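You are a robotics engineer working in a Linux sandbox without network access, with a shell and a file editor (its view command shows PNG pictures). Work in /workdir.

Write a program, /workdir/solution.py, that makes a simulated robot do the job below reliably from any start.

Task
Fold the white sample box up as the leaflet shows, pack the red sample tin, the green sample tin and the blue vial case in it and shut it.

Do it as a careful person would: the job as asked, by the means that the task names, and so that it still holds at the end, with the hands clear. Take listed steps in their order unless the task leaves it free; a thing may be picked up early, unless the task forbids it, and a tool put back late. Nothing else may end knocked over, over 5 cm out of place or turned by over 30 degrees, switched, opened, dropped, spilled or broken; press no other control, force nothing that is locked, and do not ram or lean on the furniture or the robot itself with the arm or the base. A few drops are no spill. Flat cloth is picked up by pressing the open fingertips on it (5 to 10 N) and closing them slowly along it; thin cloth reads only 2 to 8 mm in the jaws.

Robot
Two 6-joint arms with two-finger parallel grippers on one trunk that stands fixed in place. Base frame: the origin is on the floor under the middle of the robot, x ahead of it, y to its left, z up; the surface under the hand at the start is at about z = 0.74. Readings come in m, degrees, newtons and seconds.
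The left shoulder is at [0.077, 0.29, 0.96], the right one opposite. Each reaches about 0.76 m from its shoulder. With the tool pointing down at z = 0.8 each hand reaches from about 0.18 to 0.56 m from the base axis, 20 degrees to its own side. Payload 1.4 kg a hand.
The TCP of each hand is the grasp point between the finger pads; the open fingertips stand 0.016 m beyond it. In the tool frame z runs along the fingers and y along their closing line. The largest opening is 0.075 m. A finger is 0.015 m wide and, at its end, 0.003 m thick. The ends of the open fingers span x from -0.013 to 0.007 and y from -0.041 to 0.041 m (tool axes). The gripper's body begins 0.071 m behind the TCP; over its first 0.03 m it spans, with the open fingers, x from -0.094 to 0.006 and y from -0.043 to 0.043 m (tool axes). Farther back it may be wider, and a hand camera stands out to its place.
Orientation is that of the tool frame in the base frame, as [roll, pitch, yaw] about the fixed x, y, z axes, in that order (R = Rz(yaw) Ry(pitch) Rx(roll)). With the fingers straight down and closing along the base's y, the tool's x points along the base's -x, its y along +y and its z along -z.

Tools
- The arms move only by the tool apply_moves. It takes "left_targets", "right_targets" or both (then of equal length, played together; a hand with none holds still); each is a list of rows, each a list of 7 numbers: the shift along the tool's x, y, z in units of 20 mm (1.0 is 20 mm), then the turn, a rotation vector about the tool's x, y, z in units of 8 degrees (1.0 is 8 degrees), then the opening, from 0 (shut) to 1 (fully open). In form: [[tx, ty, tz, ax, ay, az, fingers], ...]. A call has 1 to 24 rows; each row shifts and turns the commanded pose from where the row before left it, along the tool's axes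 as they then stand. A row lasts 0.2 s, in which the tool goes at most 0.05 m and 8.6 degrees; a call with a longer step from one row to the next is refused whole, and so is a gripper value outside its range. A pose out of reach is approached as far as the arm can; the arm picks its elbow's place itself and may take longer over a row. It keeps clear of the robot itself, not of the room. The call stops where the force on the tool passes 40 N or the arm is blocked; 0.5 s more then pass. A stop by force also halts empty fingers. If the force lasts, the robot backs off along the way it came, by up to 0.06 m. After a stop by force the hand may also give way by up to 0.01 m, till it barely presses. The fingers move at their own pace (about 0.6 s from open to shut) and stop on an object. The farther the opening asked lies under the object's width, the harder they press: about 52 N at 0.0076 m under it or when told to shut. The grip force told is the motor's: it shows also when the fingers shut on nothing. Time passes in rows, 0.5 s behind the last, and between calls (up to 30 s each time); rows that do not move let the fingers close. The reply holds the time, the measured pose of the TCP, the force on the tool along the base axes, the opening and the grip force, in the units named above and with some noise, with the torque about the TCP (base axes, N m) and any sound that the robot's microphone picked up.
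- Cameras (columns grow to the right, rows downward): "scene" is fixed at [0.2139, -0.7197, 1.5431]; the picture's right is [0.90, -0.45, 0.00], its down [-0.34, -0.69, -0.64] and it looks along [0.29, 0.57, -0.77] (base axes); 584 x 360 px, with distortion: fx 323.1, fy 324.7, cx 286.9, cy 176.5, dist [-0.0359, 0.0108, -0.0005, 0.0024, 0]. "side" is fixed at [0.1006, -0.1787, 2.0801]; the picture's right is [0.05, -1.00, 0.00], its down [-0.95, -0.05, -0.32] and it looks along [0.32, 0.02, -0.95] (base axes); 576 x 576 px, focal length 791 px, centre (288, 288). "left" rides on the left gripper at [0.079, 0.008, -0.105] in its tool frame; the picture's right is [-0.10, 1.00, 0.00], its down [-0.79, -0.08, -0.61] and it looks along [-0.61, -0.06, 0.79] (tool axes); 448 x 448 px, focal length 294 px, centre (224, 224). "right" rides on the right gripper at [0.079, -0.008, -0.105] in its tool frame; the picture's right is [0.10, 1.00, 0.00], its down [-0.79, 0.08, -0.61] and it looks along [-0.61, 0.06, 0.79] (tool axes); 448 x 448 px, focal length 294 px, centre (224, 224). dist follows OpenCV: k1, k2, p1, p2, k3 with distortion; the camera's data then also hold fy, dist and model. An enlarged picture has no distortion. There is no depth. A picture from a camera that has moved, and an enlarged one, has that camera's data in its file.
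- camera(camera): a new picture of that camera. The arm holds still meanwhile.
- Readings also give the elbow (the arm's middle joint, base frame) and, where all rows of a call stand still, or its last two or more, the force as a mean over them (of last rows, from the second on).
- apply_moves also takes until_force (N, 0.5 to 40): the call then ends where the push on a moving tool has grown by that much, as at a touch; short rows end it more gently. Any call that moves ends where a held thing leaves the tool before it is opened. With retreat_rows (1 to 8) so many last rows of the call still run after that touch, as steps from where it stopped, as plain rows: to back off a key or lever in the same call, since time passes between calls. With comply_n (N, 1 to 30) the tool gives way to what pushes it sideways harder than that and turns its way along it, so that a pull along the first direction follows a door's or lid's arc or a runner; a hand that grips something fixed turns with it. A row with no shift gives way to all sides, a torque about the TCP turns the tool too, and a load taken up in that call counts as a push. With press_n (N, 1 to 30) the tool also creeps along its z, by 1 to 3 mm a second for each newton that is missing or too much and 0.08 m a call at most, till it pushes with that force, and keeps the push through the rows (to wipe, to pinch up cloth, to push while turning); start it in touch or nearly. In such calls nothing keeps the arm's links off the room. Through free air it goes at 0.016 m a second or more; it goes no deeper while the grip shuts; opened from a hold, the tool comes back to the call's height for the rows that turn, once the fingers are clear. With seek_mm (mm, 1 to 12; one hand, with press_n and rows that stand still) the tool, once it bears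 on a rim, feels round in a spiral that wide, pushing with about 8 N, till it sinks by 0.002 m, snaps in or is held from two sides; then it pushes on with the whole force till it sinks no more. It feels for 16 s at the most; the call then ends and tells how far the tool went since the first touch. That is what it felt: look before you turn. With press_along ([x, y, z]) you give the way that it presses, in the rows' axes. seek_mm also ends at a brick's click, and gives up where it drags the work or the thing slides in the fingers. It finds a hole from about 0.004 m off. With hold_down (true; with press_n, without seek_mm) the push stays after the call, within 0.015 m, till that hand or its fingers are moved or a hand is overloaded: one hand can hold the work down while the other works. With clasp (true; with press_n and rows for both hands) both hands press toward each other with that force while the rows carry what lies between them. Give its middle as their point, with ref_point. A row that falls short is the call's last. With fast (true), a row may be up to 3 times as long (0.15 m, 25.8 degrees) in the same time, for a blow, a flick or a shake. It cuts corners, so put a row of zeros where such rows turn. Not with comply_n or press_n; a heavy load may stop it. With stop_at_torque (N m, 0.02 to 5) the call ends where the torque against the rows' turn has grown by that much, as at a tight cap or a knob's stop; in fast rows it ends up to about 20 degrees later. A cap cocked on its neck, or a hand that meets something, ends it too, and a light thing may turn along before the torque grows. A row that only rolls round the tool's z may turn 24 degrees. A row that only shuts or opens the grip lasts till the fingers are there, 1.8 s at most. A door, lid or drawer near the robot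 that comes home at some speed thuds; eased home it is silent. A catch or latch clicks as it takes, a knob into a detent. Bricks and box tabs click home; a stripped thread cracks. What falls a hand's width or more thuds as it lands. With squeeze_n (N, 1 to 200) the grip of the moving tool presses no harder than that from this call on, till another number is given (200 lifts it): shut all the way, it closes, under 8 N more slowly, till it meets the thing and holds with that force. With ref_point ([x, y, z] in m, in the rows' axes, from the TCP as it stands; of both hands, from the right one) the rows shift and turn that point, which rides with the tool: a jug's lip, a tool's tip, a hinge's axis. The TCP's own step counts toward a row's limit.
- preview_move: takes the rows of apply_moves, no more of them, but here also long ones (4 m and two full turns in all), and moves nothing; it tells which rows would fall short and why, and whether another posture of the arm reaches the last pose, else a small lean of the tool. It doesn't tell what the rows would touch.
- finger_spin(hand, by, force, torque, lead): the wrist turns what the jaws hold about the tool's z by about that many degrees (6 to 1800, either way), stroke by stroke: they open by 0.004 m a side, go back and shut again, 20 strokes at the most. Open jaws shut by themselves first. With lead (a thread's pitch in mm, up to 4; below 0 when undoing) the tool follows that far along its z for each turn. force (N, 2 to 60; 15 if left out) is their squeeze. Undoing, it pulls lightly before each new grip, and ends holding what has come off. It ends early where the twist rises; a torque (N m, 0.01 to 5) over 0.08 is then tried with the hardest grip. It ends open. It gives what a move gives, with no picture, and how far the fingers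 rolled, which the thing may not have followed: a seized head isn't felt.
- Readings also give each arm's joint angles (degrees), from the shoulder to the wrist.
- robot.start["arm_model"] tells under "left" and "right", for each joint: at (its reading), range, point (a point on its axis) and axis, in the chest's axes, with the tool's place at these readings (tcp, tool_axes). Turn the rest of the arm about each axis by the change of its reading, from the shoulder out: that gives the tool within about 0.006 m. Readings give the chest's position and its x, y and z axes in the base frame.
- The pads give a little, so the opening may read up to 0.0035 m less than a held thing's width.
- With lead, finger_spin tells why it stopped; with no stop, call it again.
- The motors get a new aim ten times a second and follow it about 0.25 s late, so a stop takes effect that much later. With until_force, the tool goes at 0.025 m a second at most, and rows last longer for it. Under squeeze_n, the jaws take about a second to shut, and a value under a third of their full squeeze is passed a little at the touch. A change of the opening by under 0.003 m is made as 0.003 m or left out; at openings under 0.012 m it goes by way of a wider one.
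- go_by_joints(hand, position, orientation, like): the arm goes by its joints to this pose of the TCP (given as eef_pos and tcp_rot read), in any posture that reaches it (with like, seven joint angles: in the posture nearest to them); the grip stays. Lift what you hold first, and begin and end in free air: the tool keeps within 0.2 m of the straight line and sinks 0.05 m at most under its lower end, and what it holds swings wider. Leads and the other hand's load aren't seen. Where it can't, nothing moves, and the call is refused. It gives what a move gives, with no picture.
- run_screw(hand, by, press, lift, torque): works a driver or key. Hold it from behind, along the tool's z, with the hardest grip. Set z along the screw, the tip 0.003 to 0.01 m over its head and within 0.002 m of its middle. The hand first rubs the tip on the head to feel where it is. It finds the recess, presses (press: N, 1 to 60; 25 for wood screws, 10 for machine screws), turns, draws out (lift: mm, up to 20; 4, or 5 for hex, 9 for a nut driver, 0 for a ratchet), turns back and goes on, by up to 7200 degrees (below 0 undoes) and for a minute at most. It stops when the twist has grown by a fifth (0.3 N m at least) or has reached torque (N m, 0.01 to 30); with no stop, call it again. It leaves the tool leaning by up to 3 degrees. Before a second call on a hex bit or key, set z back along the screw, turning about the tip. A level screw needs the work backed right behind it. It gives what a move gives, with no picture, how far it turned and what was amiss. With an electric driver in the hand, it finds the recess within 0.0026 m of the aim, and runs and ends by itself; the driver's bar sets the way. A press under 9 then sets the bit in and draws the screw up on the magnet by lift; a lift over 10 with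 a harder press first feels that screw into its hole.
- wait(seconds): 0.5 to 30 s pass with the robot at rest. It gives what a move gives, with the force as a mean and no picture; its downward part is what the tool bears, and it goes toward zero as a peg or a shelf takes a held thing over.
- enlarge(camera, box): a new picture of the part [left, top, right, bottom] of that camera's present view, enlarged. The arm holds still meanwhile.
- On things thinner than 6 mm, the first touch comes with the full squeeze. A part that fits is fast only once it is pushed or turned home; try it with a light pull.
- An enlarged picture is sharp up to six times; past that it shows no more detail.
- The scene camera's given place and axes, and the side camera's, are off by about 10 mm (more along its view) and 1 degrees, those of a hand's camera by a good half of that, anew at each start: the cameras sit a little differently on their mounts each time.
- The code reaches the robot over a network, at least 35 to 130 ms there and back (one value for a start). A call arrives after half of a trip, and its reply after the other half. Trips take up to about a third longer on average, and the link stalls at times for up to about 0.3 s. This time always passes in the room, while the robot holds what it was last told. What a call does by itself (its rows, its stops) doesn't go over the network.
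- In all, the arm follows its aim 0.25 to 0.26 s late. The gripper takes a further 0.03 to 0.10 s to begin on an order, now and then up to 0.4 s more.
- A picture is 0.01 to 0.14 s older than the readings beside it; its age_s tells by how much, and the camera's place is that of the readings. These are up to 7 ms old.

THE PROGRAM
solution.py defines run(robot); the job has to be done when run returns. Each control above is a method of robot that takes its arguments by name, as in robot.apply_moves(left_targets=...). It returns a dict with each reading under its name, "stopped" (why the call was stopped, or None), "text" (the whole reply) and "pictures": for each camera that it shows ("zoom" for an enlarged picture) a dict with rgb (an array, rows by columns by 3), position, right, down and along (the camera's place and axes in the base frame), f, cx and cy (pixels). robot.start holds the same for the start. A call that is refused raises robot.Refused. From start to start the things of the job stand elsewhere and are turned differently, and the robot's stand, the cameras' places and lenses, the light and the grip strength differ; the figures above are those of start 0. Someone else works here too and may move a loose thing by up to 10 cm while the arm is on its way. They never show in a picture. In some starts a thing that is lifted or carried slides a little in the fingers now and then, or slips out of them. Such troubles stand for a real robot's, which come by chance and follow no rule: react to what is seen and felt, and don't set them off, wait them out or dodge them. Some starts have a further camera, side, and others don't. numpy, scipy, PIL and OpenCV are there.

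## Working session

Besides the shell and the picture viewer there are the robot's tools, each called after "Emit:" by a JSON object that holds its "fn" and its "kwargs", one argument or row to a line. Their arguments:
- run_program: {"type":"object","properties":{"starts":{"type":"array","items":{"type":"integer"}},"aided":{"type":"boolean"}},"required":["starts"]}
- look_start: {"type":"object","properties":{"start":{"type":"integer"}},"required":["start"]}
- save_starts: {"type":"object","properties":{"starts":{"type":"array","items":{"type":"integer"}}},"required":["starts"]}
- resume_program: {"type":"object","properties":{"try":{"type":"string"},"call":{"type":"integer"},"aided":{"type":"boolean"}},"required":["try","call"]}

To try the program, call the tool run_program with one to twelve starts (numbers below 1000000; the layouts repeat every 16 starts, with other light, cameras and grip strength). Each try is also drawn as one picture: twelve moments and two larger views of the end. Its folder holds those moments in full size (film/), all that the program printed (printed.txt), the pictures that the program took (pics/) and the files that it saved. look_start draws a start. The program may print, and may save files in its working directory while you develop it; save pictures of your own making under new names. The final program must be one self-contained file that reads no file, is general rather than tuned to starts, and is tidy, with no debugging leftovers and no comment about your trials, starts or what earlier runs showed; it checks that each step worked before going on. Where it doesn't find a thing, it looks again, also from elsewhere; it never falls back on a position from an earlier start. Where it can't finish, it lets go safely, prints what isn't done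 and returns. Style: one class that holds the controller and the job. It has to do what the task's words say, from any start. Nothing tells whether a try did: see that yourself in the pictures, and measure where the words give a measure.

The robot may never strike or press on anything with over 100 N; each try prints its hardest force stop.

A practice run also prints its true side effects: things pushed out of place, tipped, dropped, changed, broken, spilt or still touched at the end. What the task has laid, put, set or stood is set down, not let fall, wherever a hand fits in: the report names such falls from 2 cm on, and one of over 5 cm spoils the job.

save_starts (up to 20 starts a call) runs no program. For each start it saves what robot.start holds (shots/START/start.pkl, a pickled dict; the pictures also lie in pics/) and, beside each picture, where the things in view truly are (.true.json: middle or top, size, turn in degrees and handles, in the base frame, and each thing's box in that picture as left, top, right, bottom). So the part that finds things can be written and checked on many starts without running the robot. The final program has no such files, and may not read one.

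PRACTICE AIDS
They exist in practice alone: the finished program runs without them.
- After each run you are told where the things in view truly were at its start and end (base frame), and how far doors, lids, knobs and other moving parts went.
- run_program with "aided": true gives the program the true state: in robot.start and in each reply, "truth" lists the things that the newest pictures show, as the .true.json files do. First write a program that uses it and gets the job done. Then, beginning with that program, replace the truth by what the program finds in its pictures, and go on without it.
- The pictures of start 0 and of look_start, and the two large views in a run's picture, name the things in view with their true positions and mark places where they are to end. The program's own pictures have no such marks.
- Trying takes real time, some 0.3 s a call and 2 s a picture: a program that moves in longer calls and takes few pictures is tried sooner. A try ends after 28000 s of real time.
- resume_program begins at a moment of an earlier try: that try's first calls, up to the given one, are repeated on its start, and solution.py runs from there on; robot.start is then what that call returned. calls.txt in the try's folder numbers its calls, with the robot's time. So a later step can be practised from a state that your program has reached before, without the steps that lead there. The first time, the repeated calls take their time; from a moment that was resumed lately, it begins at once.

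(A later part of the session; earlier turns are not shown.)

```bash
cd /workdir && wc -l src/*.py && grep -n "tries" src/*.py | head -20 && cat mk.sh final.sh
```

```text
   226 src/a_geom.py
   251 src/b_vision.py
   388 src/c_ctl.py
   323 src/d_fold.py
   143 src/e_lid.py
   216 src/f_items.py
   156 src/g_job.py
    99 src/x_dbg.py
  1802 total
src/g_job.py:92:    def attempt(self, what, step, *arguments, tries=6):
src/g_job.py:95:        for self.round in range(tries):
#!/bin/bash
# mk.sh exp.py [mark.pkl] : library + debug layer + experiment (+ saved state for resume_program) -> solution.py
cd /workdir; cat src/[a-h]_*.py src/x_dbg.py $1 > solution.py
[ -n "$2" ] && python3 -c "
import base64,zlib,pickle;b=open('$2','rb').read();print('SAVED=%r'%base64.b64encode(zlib.compress(b)));import sys;print('resume at call',pickle.loads(b)['n'],file=sys.stderr)" >> solution.py
python3 -c "import ast;ast.parse(open('/workdir/solution.py').read())"
#!/bin/bash
# final.sh : the library without its trace lines, plus run() -> solution.py
cd /workdir; cat src/[a-h]_*.py | grep -v '^ *self\.trace(' > solution.py
printf '\n\ndef run(robot):\n    BoxJob(robot).work()\n' >> solution.py
python3 -c "import ast;ast.parse(open('/workdir/solution.py').read())"; grep -c trace solution.py; wc -l solution.py
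```

```bash
cd /workdir && grep -n "BITES" src/*.py && sed -n '/def pinch/,/^    def [a-oq-z]/p' src/e_lid.py | head -120
```

```text
src/c_ctl.py:26:BITES = np.array([(0, -1), (1, -2.5), (-1, -.7)])
src/d_fold.py:112:        for k, (tilt, inset) in enumerate(np.roll(BITES, -(self.round // 2), 0) + (slant, 0)):
```

```bash
cd /workdir && cat src/c_ctl.py
```

```text
# ---------------------------------------------------------------- the controller and the job

# Each arm's error in the joints, true less read, as five terms a joint: zero offset, flex, drag by friction,
# play, and a rest that fades with the posture. The estimate holds the box's x, y, z and yaw before them.
ERROR_MEAN = np.r_[np.zeros(12), np.full(6, -.12), np.zeros(12)]
ERROR_SPREAD = np.r_[1.5, 2.5, 3, 3, 2.5, 2, .01, .08, .2, .8, .7, .1, np.full(6, .07),
                     .01, .01, .01, .3, .5, .7, .2, .15, .2, .3, .35, .3]
SEARCH = [vec(x, y) for x in range(-100, 101, 25) for y in range(-100, 101, 25) if np.hypot(x, y) < 115]
MOST_STRAIN = 85.   # a command much farther from the hand than this counts as a blocked arm
STRETCHED = 46      # with the elbow straighter than this, the hand drifts from its readings for seconds after a move

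PARKED = {LEFT: vec(310, 300, 900), RIGHT: vec(330, -330, 900)}
BEHIND_LID = vec(0, -280, 100)
LIFTED = 0, 9, 13, 17, 21, 25   # the folds at which the back wall may stay once the lid has been lifted
OVERVIEW = vec(0, 110, 190), tool(0, 50, -90), 0    # from here the left camera sees the whole box with its lid
SHOULDER = vec(77, 290)     # the left one, from above
# From where the left camera seeks the items (base frame), and the row in which they wait while the box is folded.
VANTAGES = [vec(300, 130, 960), vec(385, 30, 930), vec(400, 240, 950), vec(250, 260, 950), vec(320, -60, 915)]
WAITING_ROW = 250
FREE_DEPTH = 592    # the leaflet stands beyond this x
# The room that the flat blank and the fingers at its edges take up.
ROOM = np.array(mirrored([(90, -345), (180, -260), (180, 0), (150, 20), (150, 150), (100, 205)]), np.float32)
# The ways to pinch a flat panel: the tilt added to its own, and how far short of its crease the inner fingertip stops.
BITES = np.array([(0, -1), (1, -2.5), (-1, -.7)])
# Where the left hand holds the card down, how it is turned, and its force.
ON_BASE, ON_LID = ((0, 60), tool(0, 30, -70), 17), ((0, -150), tool(0, 32, -75), 23)
# How each lifted panel is swept: at which spot of its crease, with what turn and opening of the tool, how far the
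# pushing fingertip stays from the card, the lean that the tool adds, the fold to reach, the force added for the ears,
# the fold to keep, and how the card is held meanwhile.
SWEEPS = {name: Record(**dict(zip(('spot', 'turn', 'opening', 'offset', 'lean', 'peak', 'extra', 'least', 'holder'), way)))
          for name, *way in (('near side', (-86.5, -40), tool(85, 8, 0), 70, 1, 0, 154, 9, 85, ON_BASE),
                             ('far side', (86.5, -45), tool(0, 18, 50), 0, 8, 20, 160, 9, 85, ON_BASE),
                             ('near wing', (-82.3, -215), tool(85, 17, 60), 70, 1, 0, 161, 0, 92, ON_LID),
                             ('far wing', (82.3, -205), tool(0, 18, 50), 0, 8, 20, 160, 0, 92, ON_LID),
                             ('flap', (0, -283.2), tool(0, 10, 90), 0, 3, 0, 116, 0, 58, ON_LID))}
# The panels of the double front wall, and where along it and with what turn the left hand rolls it.
WALL, ROLL_X, ROLL_TURN = ('front', 'top', 'inner'), -58, tool(0, 26, 180)


class Unfinished(Exception):
    """The job can't go on."""


class Mishap(Exception):
    """A step went wrong; it may be tried again."""


class BoxJob:
    def __init__(self, robot):
        self.robot, self.state, self.cameras = robot, robot.start, list(robot.start['pictures'])
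        self.mean = np.r_[0, 0, TABLE, 0, ERROR_MEAN, ERROR_MEAN]
        self.cov = np.diag(np.r_[15, 15, 3, 2, ERROR_SPREAD, ERROR_SPREAD] ** 2)
        self.folds = {name: 0. for name in NAMES[1:]}
        self.arms, self.items, self.edge, self.berth, self.held = {}, {}, None, None, None
        self.round, self.stopped, self.lost, self.taken_from = 0, False, False, None
        for k, hand in enumerate((LEFT, RIGHT)):
            chain = make_chain(robot.start['arm_model'][hand], vec(*robot.start['chest position']))
            self.arms[hand] = Record(chain=chain, terms=slice(4 + 30 * k, 34 + 30 * k), drag=np.zeros(6),
                                     seen_at=chain.at, mount=None, tips=[None, None], eye=None, opening=FULL_OPENING, holds=None)
            self.find_mount(hand, make_view(robot.start['pictures'][hand]))
            self.resync(hand)

    # ------------------------------------------------------------ readings

    def call(self, control, **arguments):
        reply = getattr(self.robot, control)(**arguments)
        if 'left_eef_pos' in reply:
            self.state = reply
        return reply

    def read_pose(self, hand):
        return (vec(*self.state[hand + '_eef_pos']) * 1000,
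                Rotation.from_euler('xyz', self.state[hand + '_tcp_rot'], degrees=True).as_matrix())

    def width(self, hand):
        return self.state[hand + '_width'] * 1000

    def grip(self, hand):
        return self.state[hand + '_grip_force']

    def read_joints(self, hand):
        return inverse(self.arms[hand].chain, *self.read_pose(hand), vec(*self.state[hand + '_joint angles'])[JOINTS], 5)[0]

    def error_terms(self, arm, q):
        """The matrix that takes an arm's part of the estimate to its joints' errors at the angles q."""
        torques = gravity_torques(arm.chain, q)
        terms = np.ones(6), torques - USUAL_TORQUES, arm.drag, np.tanh(torques / .05), np.full(6, self.likeness(arm, q))
        return np.hstack([np.diag(term) for term in terms])

    @staticmethod
    def likeness(arm, q):
        return np.exp(-norm((q - arm.seen_at) * (1, 1, 1, 1, 1, .4)) / 60)

    def box_frame(self, mean=None):
        mean = self.mean if mean is None else mean
        return mean[:3], rz(mean[3])

    def to_box(self, place, turn):
        origin, axes = self.box_frame()
        return (place - origin) @ axes, axes.T @ turn

    def to_base(self, place, turn):
        origin, axes = self.box_frame()
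        return origin + axes @ place, axes @ turn

    def true_pose(self, hand, q=None):
        """Where the fingers' end is taken to be, in the base frame."""
        arm = self.arms[hand]
        q = self.read_joints(hand) if q is None else q
        tcp, turn = forward(arm.chain, q + self.error_terms(arm, q) @ self.mean[arm.terms])[:2]
        return tcp + turn @ TIP, turn

    def tip(self, hand):
        """Where the fingers' end is taken to be, in the box's frame."""
        return self.to_box(*self.true_pose(hand))

    def lag(self, hand):
        """From where the fingers' end is to where it was sent."""
        return self.aim(hand)[0] - self.tip(hand)[0]

    # ------------------------------------------------------------ motion

    def resync(self, hand):
        """Takes the measured pose as the commanded one, as the robot does after a stop."""
        arm = self.arms[hand]
        arm.command, arm.q = self.read_pose(hand), self.read_joints(hand)
        arm.drag, arm.strain, arm.trim, arm.load = np.zeros(6), np.zeros(6), np.zeros(6), push()

    def take_over(self, hand):
        """Sets the robot's commanded pose to a known one: that which the hand has now, in free air."""
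        self.resync(hand)
        self.call('go_by_joints', hand=hand, position=self.state[hand + '_eef_pos'],
                  orientation=self.state[hand + '_tcp_rot'], like=self.state[hand + '_joint angles'])

    def aim(self, hand):
        """The pose that the hand was last sent to, in the box's frame, its opening and its load."""
        arm = self.arms[hand]
        return (*self.to_box(*self.true_pose(hand, arm.q)), arm.opening, arm.load)

    def command_for(self, arm, place, turn, load):
        """The pose to command so that the fingers' end truly comes to a pose in the box's frame and exerts a load."""
        place, turn = self.to_base(place, turn)
        error = self.error_terms(arm, arm.q) @ self.mean[arm.terms]
        q, miss = inverse(arm.chain, place - turn @ TIP, turn, arm.q + error, 16)
        excess = q - np.clip(q, arm.chain.range[0] + error + 1, arm.chain.range[1] + error - 1)
        if miss > 3 or np.abs(excess).max() > 8:
            raise Mishap('a pose is out of reach')
        for _ in range(3 * excess.any()):   # at a joint's limit the tool's turn gives way, not its place
            tcp, turn, jacobian, _ = forward(arm.chain, q - excess)
            q[:3] += np.linalg.lstsq(jacobian[:3, :3], place - turn @ TIP - tcp, rcond=.05)[0]
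        q = q - excess
        force, torque = load.reshape(2, 3) @ self.box_frame()[1].T
        jacobian = forward(arm.chain, q)[2]
        strain = (np.degrees(jacobian[:3]).T @ force / 1000
                  + jacobian[3:].T @ (torque + np.cross(turn @ TIP, force) / 1000)) / STIFFNESS
        strain *= MOST_STRAIN / max(norm(jacobian[:3] @ strain), MOST_STRAIN)
        q = q - self.error_terms(arm, q - error) @ self.mean[arm.terms]
        change = q - arm.q + .1 * (strain - arm.strain)
        arm.load, arm.strain = load, strain
        arm.drag, arm.q = np.clip(arm.drag + np.sign(change) * np.maximum(np.abs(change) - .02, 0) / .08, -1, 1), q
        friction = DEAD_BAND + LOADED_BAND * (np.abs(gravity_torques(arm.chain, q)) - USUAL_TORQUES)
        return forward(arm.chain, np.clip(q + strain + friction * arm.drag + arm.trim, *arm.chain.range))[:2]

    def posture(self, hand, place, turn):
        """The true joint angles for a pose in the box's frame, and by how many millimetres they miss it."""
        chain, (place, turn) = self.arms[hand].chain, self.to_base(place, turn)
        return inverse(chain, place - turn @ TIP, turn, chain.at, 30)

    def leeway(self, hand, *stations):
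        """By how many degrees the joints stay within their ranges at the worst of these stations."""
        arm, least = self.arms[hand], np.inf
        for station in stations:
            q, miss = self.posture(hand, *station[:2])
            q = q - self.error_terms(arm, q) @ self.mean[arm.terms]
            least = min(least, (q - arm.chain.range[0]).min(), (arm.chain.range[1] - q).min(), q[2] / 2 - 14, 40 - 40 * miss)
        return least

    def move(self, paths, step=25, swing=6, rest=0, mend=None, **options):
        """Takes each hand through its stations (place, turn, opening, load; None keeps one); both pass theirs together.

        With mend, that share of the joints' present lag is added to the commands; without it, such additions fade.
        Returns the replies' text, which tells what was heard.
        """
        before = {hand: Record(**vars(arm)) for hand, arm in self.arms.items()}
        paths = {hand: self.complete(hand, path, max(map(len, paths.values()))) for hand, path in paths.items()}
        for hand in paths if mend else ():
            arm = self.arms[hand]
            arm.trim = .75 * arm.trim + mend * np.clip(arm.q - self.read_joints(hand), -5, 5)
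        try:
            rows, ends = self.plan(paths, step, swing, rest, 1 if mend else .6)
        except Mishap:
            for hand, arm in before.items():
                vars(self.arms[hand]).update(vars(arm))
            raise
        heard = ''
        for first in range(0, ends[-1], 24):
            reply = self.call('apply_moves', **{hand + '_targets': rows[hand][first:first + 24] for hand in rows}, **options)
            heard += reply['text']
            trouble = reply['stopped'] or next((f'{key}: {reply[key]}' for key in reply if 'out of reach' in key), None)
            if trouble:
                pressing = {hand: [self.aim(hand)] for hand, arm in self.arms.items() if hand not in rows and arm.load.any()}
                for hand in self.arms if reply['stopped'] else rows:
                    self.resync(hand)
                self.stopped, left = True, re.search(r'row (\d+).*left the tool', trouble)
                if not left or self.held:
                    raise Mishap(f'a move was cut short ({trouble})')
                # The robot also stops where a panel of the box passes out from between the fingers.
                if pressing:
                    self.move(pressing, rest=1)
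                done = np.searchsorted(ends[:-1], first + int(left[1]))
                return heard + self.move({hand: path[done + 1:] for hand, path in paths.items()}, step, swing, rest, mend, **options)
        return heard

    def complete(self, hand, path, count):
        """The hand's present aim, then that many stations with nothing left out."""
        stations = [self.aim(hand)]
        for station in [*path, *[()] * (count - len(path))]:
            station = (*(station if isinstance(station, tuple) else (station,)), None, None, None, None)
            stations.append(tuple(old if new is None else new for old, new in zip(stations[-1], station)))
        return stations

    def plan(self, paths, step, swing, rest, fading):
        """Each hand's rows for complete paths, and after how many of them each station is reached."""
        rows, ends = {hand: [] for hand in paths}, []
        for k in range(1, max(map(len, paths.values()))):
            legs = {hand: (path[k - 1], path[k], rotvec(path[k - 1][1].T @ path[k][1])) for hand, path in paths.items()}
            openings = {hand: path[k][2] for hand, path in paths.items()}
            count = max(int(max(.1, norm(goal[0] - start[0]) / step, norm(turn) / swing, norm(goal[3][:3] - start[3][:3]) / 5) - .02) + 1
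                        for start, goal, turn in legs.values())
            for part in np.arange(1, count + 1) / count:
                for hand in paths:
                    self.arms[hand].trim = self.arms[hand].trim * fading
                self.add_rows(rows, openings, {hand: self.command_for(
                    self.arms[hand], start[0] + (goal[0] - start[0]) * part, start[1] @ rot(turn * part),
                    start[3] + (goal[3] - start[3]) * part) for hand, (start, goal, turn) in legs.items()})
            ends.append(max(map(len, rows.values())))
        for _ in range(rest):
            self.add_rows(rows, openings, {hand: self.arms[hand].command for hand in paths})
        return rows, [*ends[:-1], ends[-1] + rest]

    def add_rows(self, rows, openings, poses):
        """Appends to each hand's rows as many as the longest way to these commanded poses needs."""
        ways = {hand: (place - self.arms[hand].command[0], rotvec(self.arms[hand].command[1].T @ turn))
                for hand, (place, turn) in poses.items()}
        count = max(int(max(norm(shift) / 49, norm(turn) / 8.5)) + 1 for shift, turn in ways.values())
        for hand, (shift, turn) in ways.items():
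            arm = self.arms[hand]
            for k in range(count):
                axes = arm.command[1] @ rot(turn * k / count)
                rows[hand].append([*(shift @ axes / count / 20).tolist(), *(turn / count / 8).tolist(),
                                   float(np.clip(openings[hand] / FULL_OPENING, 0, 1))])
            arm.command, arm.opening = poses[hand], openings[hand]

    def clench(self, hand, opening, squeeze=200):
        """Moves the fingers alone and waits till they are there."""
        self.arms[hand].opening = opening
        self.call('apply_moves', **{hand + '_targets': [[0.] * 6 + [opening / FULL_OPENING]]}, squeeze_n=squeeze)

    def travel(self, hand, place, turn, opening, height=85, rest=1):
        """Takes a hand to a pose by way of a height at which it passes over the box."""
        start, before = self.aim(hand)[:2]
        start, above = vec(*start[:2], max(start[2], height)), vec(*place[:2], max(place[2] + 15, height))
        path = [(start, None, None, push()), (above, turn, opening), place + 15 * UP, place + 6 * UP, place]
        if norm(rotvec(before.T @ turn)) > 100:     # a wide turn has to go the way that the joints can
            q = (self.posture(hand, start, before)[0] + self.posture(hand, above, turn)[0]) / 2
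            tcp, halfway = self.to_box(*forward(self.arms[hand].chain, q)[:2])
            middle = tcp + halfway @ TIP
            path.insert(1, (vec(*middle[:2], max(middle[2], (start[2] + above[2]) / 2)), halfway))
        self.move({hand: path}, step=35, swing=8.3, rest=rest)

    # ------------------------------------------------------------ calibration

    def loosen_box(self, shift, turn):
        """Tells the estimate that the box may have moved by about so much."""
        self.cov[:4, :4] += np.diag(vec(shift, shift, 0, turn) ** 2)

    def find_mount(self, hand, view):
        """Notes where the hand's camera is said to sit and, once both open fingertips show, where it truly sits."""
        arm = self.arms[hand]
        if arm.mount is None:
            tcp, turn = self.read_pose(hand)
            arm.mount = Record(eye=(view.eye - tcp) @ turn, turn=turn.T @ view.turn)
        if arm.eye is None and self.width(hand) > 70:
            arm.tips = [find_tip(view, arm.mount, self.width(hand), side) or known for side, known in zip((-1, 1), arm.tips)]
            arm.eye = find_eye(arm.tips, arm.mount) if all(arm.tips) else None

    def snap(self, hand):
        """A picture of a hand's camera, and the joint angles that the readings gave for it."""
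        arm = self.arms[hand]
        if min(arm.q[2], arm.seen_at[2]) < STRETCHED + 4:
            self.call('wait', seconds=2.5)
        view = make_view(self.call('camera', camera=hand)['pictures'][hand])
        self.find_mount(hand, view)
        if arm.eye is None:
            raise Mishap('the camera does not make out its fingertips')
        turn = view.turn @ arm.mount.turn.T
        return view, inverse(arm.chain, view.eye - turn @ arm.mount.eye, turn, self.read_joints(hand), 5)[0]

    def camera_pose(self, hand, q):
        """The axes and the eye of a hand's camera in the base frame."""
        arm = self.arms[hand]
        place, turn = self.true_pose(hand, q)
        return turn @ arm.mount.turn, place + turn @ (arm.eye - TIP)

    def look(self, hand, loose=None, guesses=({},), wide=False):
        """Fits the box to a hand's picture, and so mends the estimate and the loose folds (name: spread).

        The fit sets out from each of the guesses, which are folds that differ from those believed.
        With wide, the box is also sought all round where that fit explains the picture badly.
        """
        arm, loose = self.arms[hand], loose or {}
        view, q = self.snap(hand)
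        view.dark &= own_shape(view, arm.eye, arm.mount.turn, self.width(hand))     # shadows are as dark as the fingers
        rest, kept = np.arange(arm.terms.stop - 6, arm.terms.stop), self.likeness(arm, q) * .9
        self.mean[rest] *= kept
        self.cov[rest] *= kept
        self.cov[:, rest] *= kept
        self.cov[rest, rest] += (1 - kept ** 2) * ERROR_SPREAD[-6:] ** 2
        arm.seen_at = q
        fit = self.fit_box(arm, view, q, self.cov, loose, guesses)
        if wide and len(fit.fitting) < max(25, 1.5 * len(fit.missing)):
            cov = self.cov + np.diag(np.r_[60, 60, 0, 10, np.zeros(60)] ** 2)
            moved = self.fit_box(arm, view, q, cov, loose, guesses[:1], SEARCH)
            fit = moved if moved.score > max(fit.score, 20) + 30 else fit
        fit.view, fit.good = view, len(fit.fitting) > max(25, .6 * len(fit.missing))
        self.lost = not fit.good
        if fit.good:
            self.folds, self.mean, self.cov = fit.folds, fit.mean, fit.new_cov
        return fit

    def fit_box(self, arm, view, q, cov, loose, guesses, shifts=None):
        """The best fit from these guesses and shifts of the box, with the estimate that follows from it."""
        terms = self.error_terms(arm, q)
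        tcp, turn, jacobian, _ = forward(arm.chain, q + terms @ self.mean[arm.terms])
        # How the tool's pose about its TCP, as seen from the box, changes with the estimate.
        effect = np.zeros((6, len(self.mean)))
        effect[:, arm.terms], effect[:3, :3] = jacobian @ terms, -np.eye(3)
        effect[:, 3] = -np.r_[np.radians(np.cross(UP, tcp - self.mean[:3])), UP]
        spread = effect @ cov @ effect.T + np.diag(vec(.3, .3, .3, .1, .1, .1) ** 2)
        root = np.linalg.cholesky(spread)

        def model(folds, x):
            change = root @ x[:6]
            axes = rot(change[3:]) @ turn
            eye, camera = self.to_box(tcp + change[:3] + axes @ arm.eye, axes @ arm.mount.turn)
            return {**folds, **{name: folds[name] + loose[name] * v for name, v in zip(loose, x[6:])}}, camera, eye

        if shifts is None:
            doubt = (2.5 * np.sqrt(np.trace(spread[:3, :3])) + 5 * np.sqrt(np.trace(spread[3:, 3:]))
                     + 2 * max(loose.values(), default=0))
            reaches = [reach for reach in (70, 50, 30, 20, 14, 8) if reach < doubt + 10]
            starts = [(reaches[k:], np.zeros(6)) for k in range(min(3, len(reaches)))]
        else:
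            starts = [((40, 28, 18, 10), np.linalg.solve(root, effect[:, :2] @ shift)) for shift in shifts]
        fit, best = None, -np.inf
        for guess in guesses:
            for reaches, x in starts:
                trial = fit_edges(view, partial(model, {**self.folds, **guess}), (*reaches, 5, 3, 3), np.r_[x, np.zeros(len(loose))])
                merit = trial.score - 3 * (guess is not guesses[0]) - .5 * sum(support(trial, name)[1] for name in guess)
                if merit > best:
                    fit, best = trial, merit
        gain = cov @ effect.T @ np.linalg.inv(root).T
        fit.mean, fit.new_cov = self.mean + gain @ fit.x[:6], cov - gain @ (np.eye(6) - fit.cov[:6, :6]) @ gain.T
        return fit

    def approach(self, hand, place, turn, opening, loose=None, guesses=({},), height=85):
        """Takes a hand to a place above the box and looks, till it is there by what it sees."""
        for _ in range(3):
            self.travel(hand, place, turn, opening, height)
            fit = self.look(hand, loose, guesses, wide=not self.arms[OTHER[hand]].load.any())
            if not fit.good:
                raise Mishap('the box is not where it was')
            if norm(self.tip(hand)[0] - place) < 18:
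                return fit
            height = place[2]
        raise Mishap('the hand does not get to its place')

    def guesses(self, name, others):
        """Guesses for a fold: as believed, or one of these other angles."""
        return [{name: self.folds[name]}, *({name: fold} for fold in others if abs(fold - self.folds[name]) >= 3)]

    def gauge(self, hand, name, others=(), **loose):
        """Measures a fold, which is as believed or near one of the other angles."""
        if not self.look(hand, {name: 5, **loose}, self.guesses(name, others)).good:
            raise Mishap('the box is not where it was')
        return self.folds[name]
```

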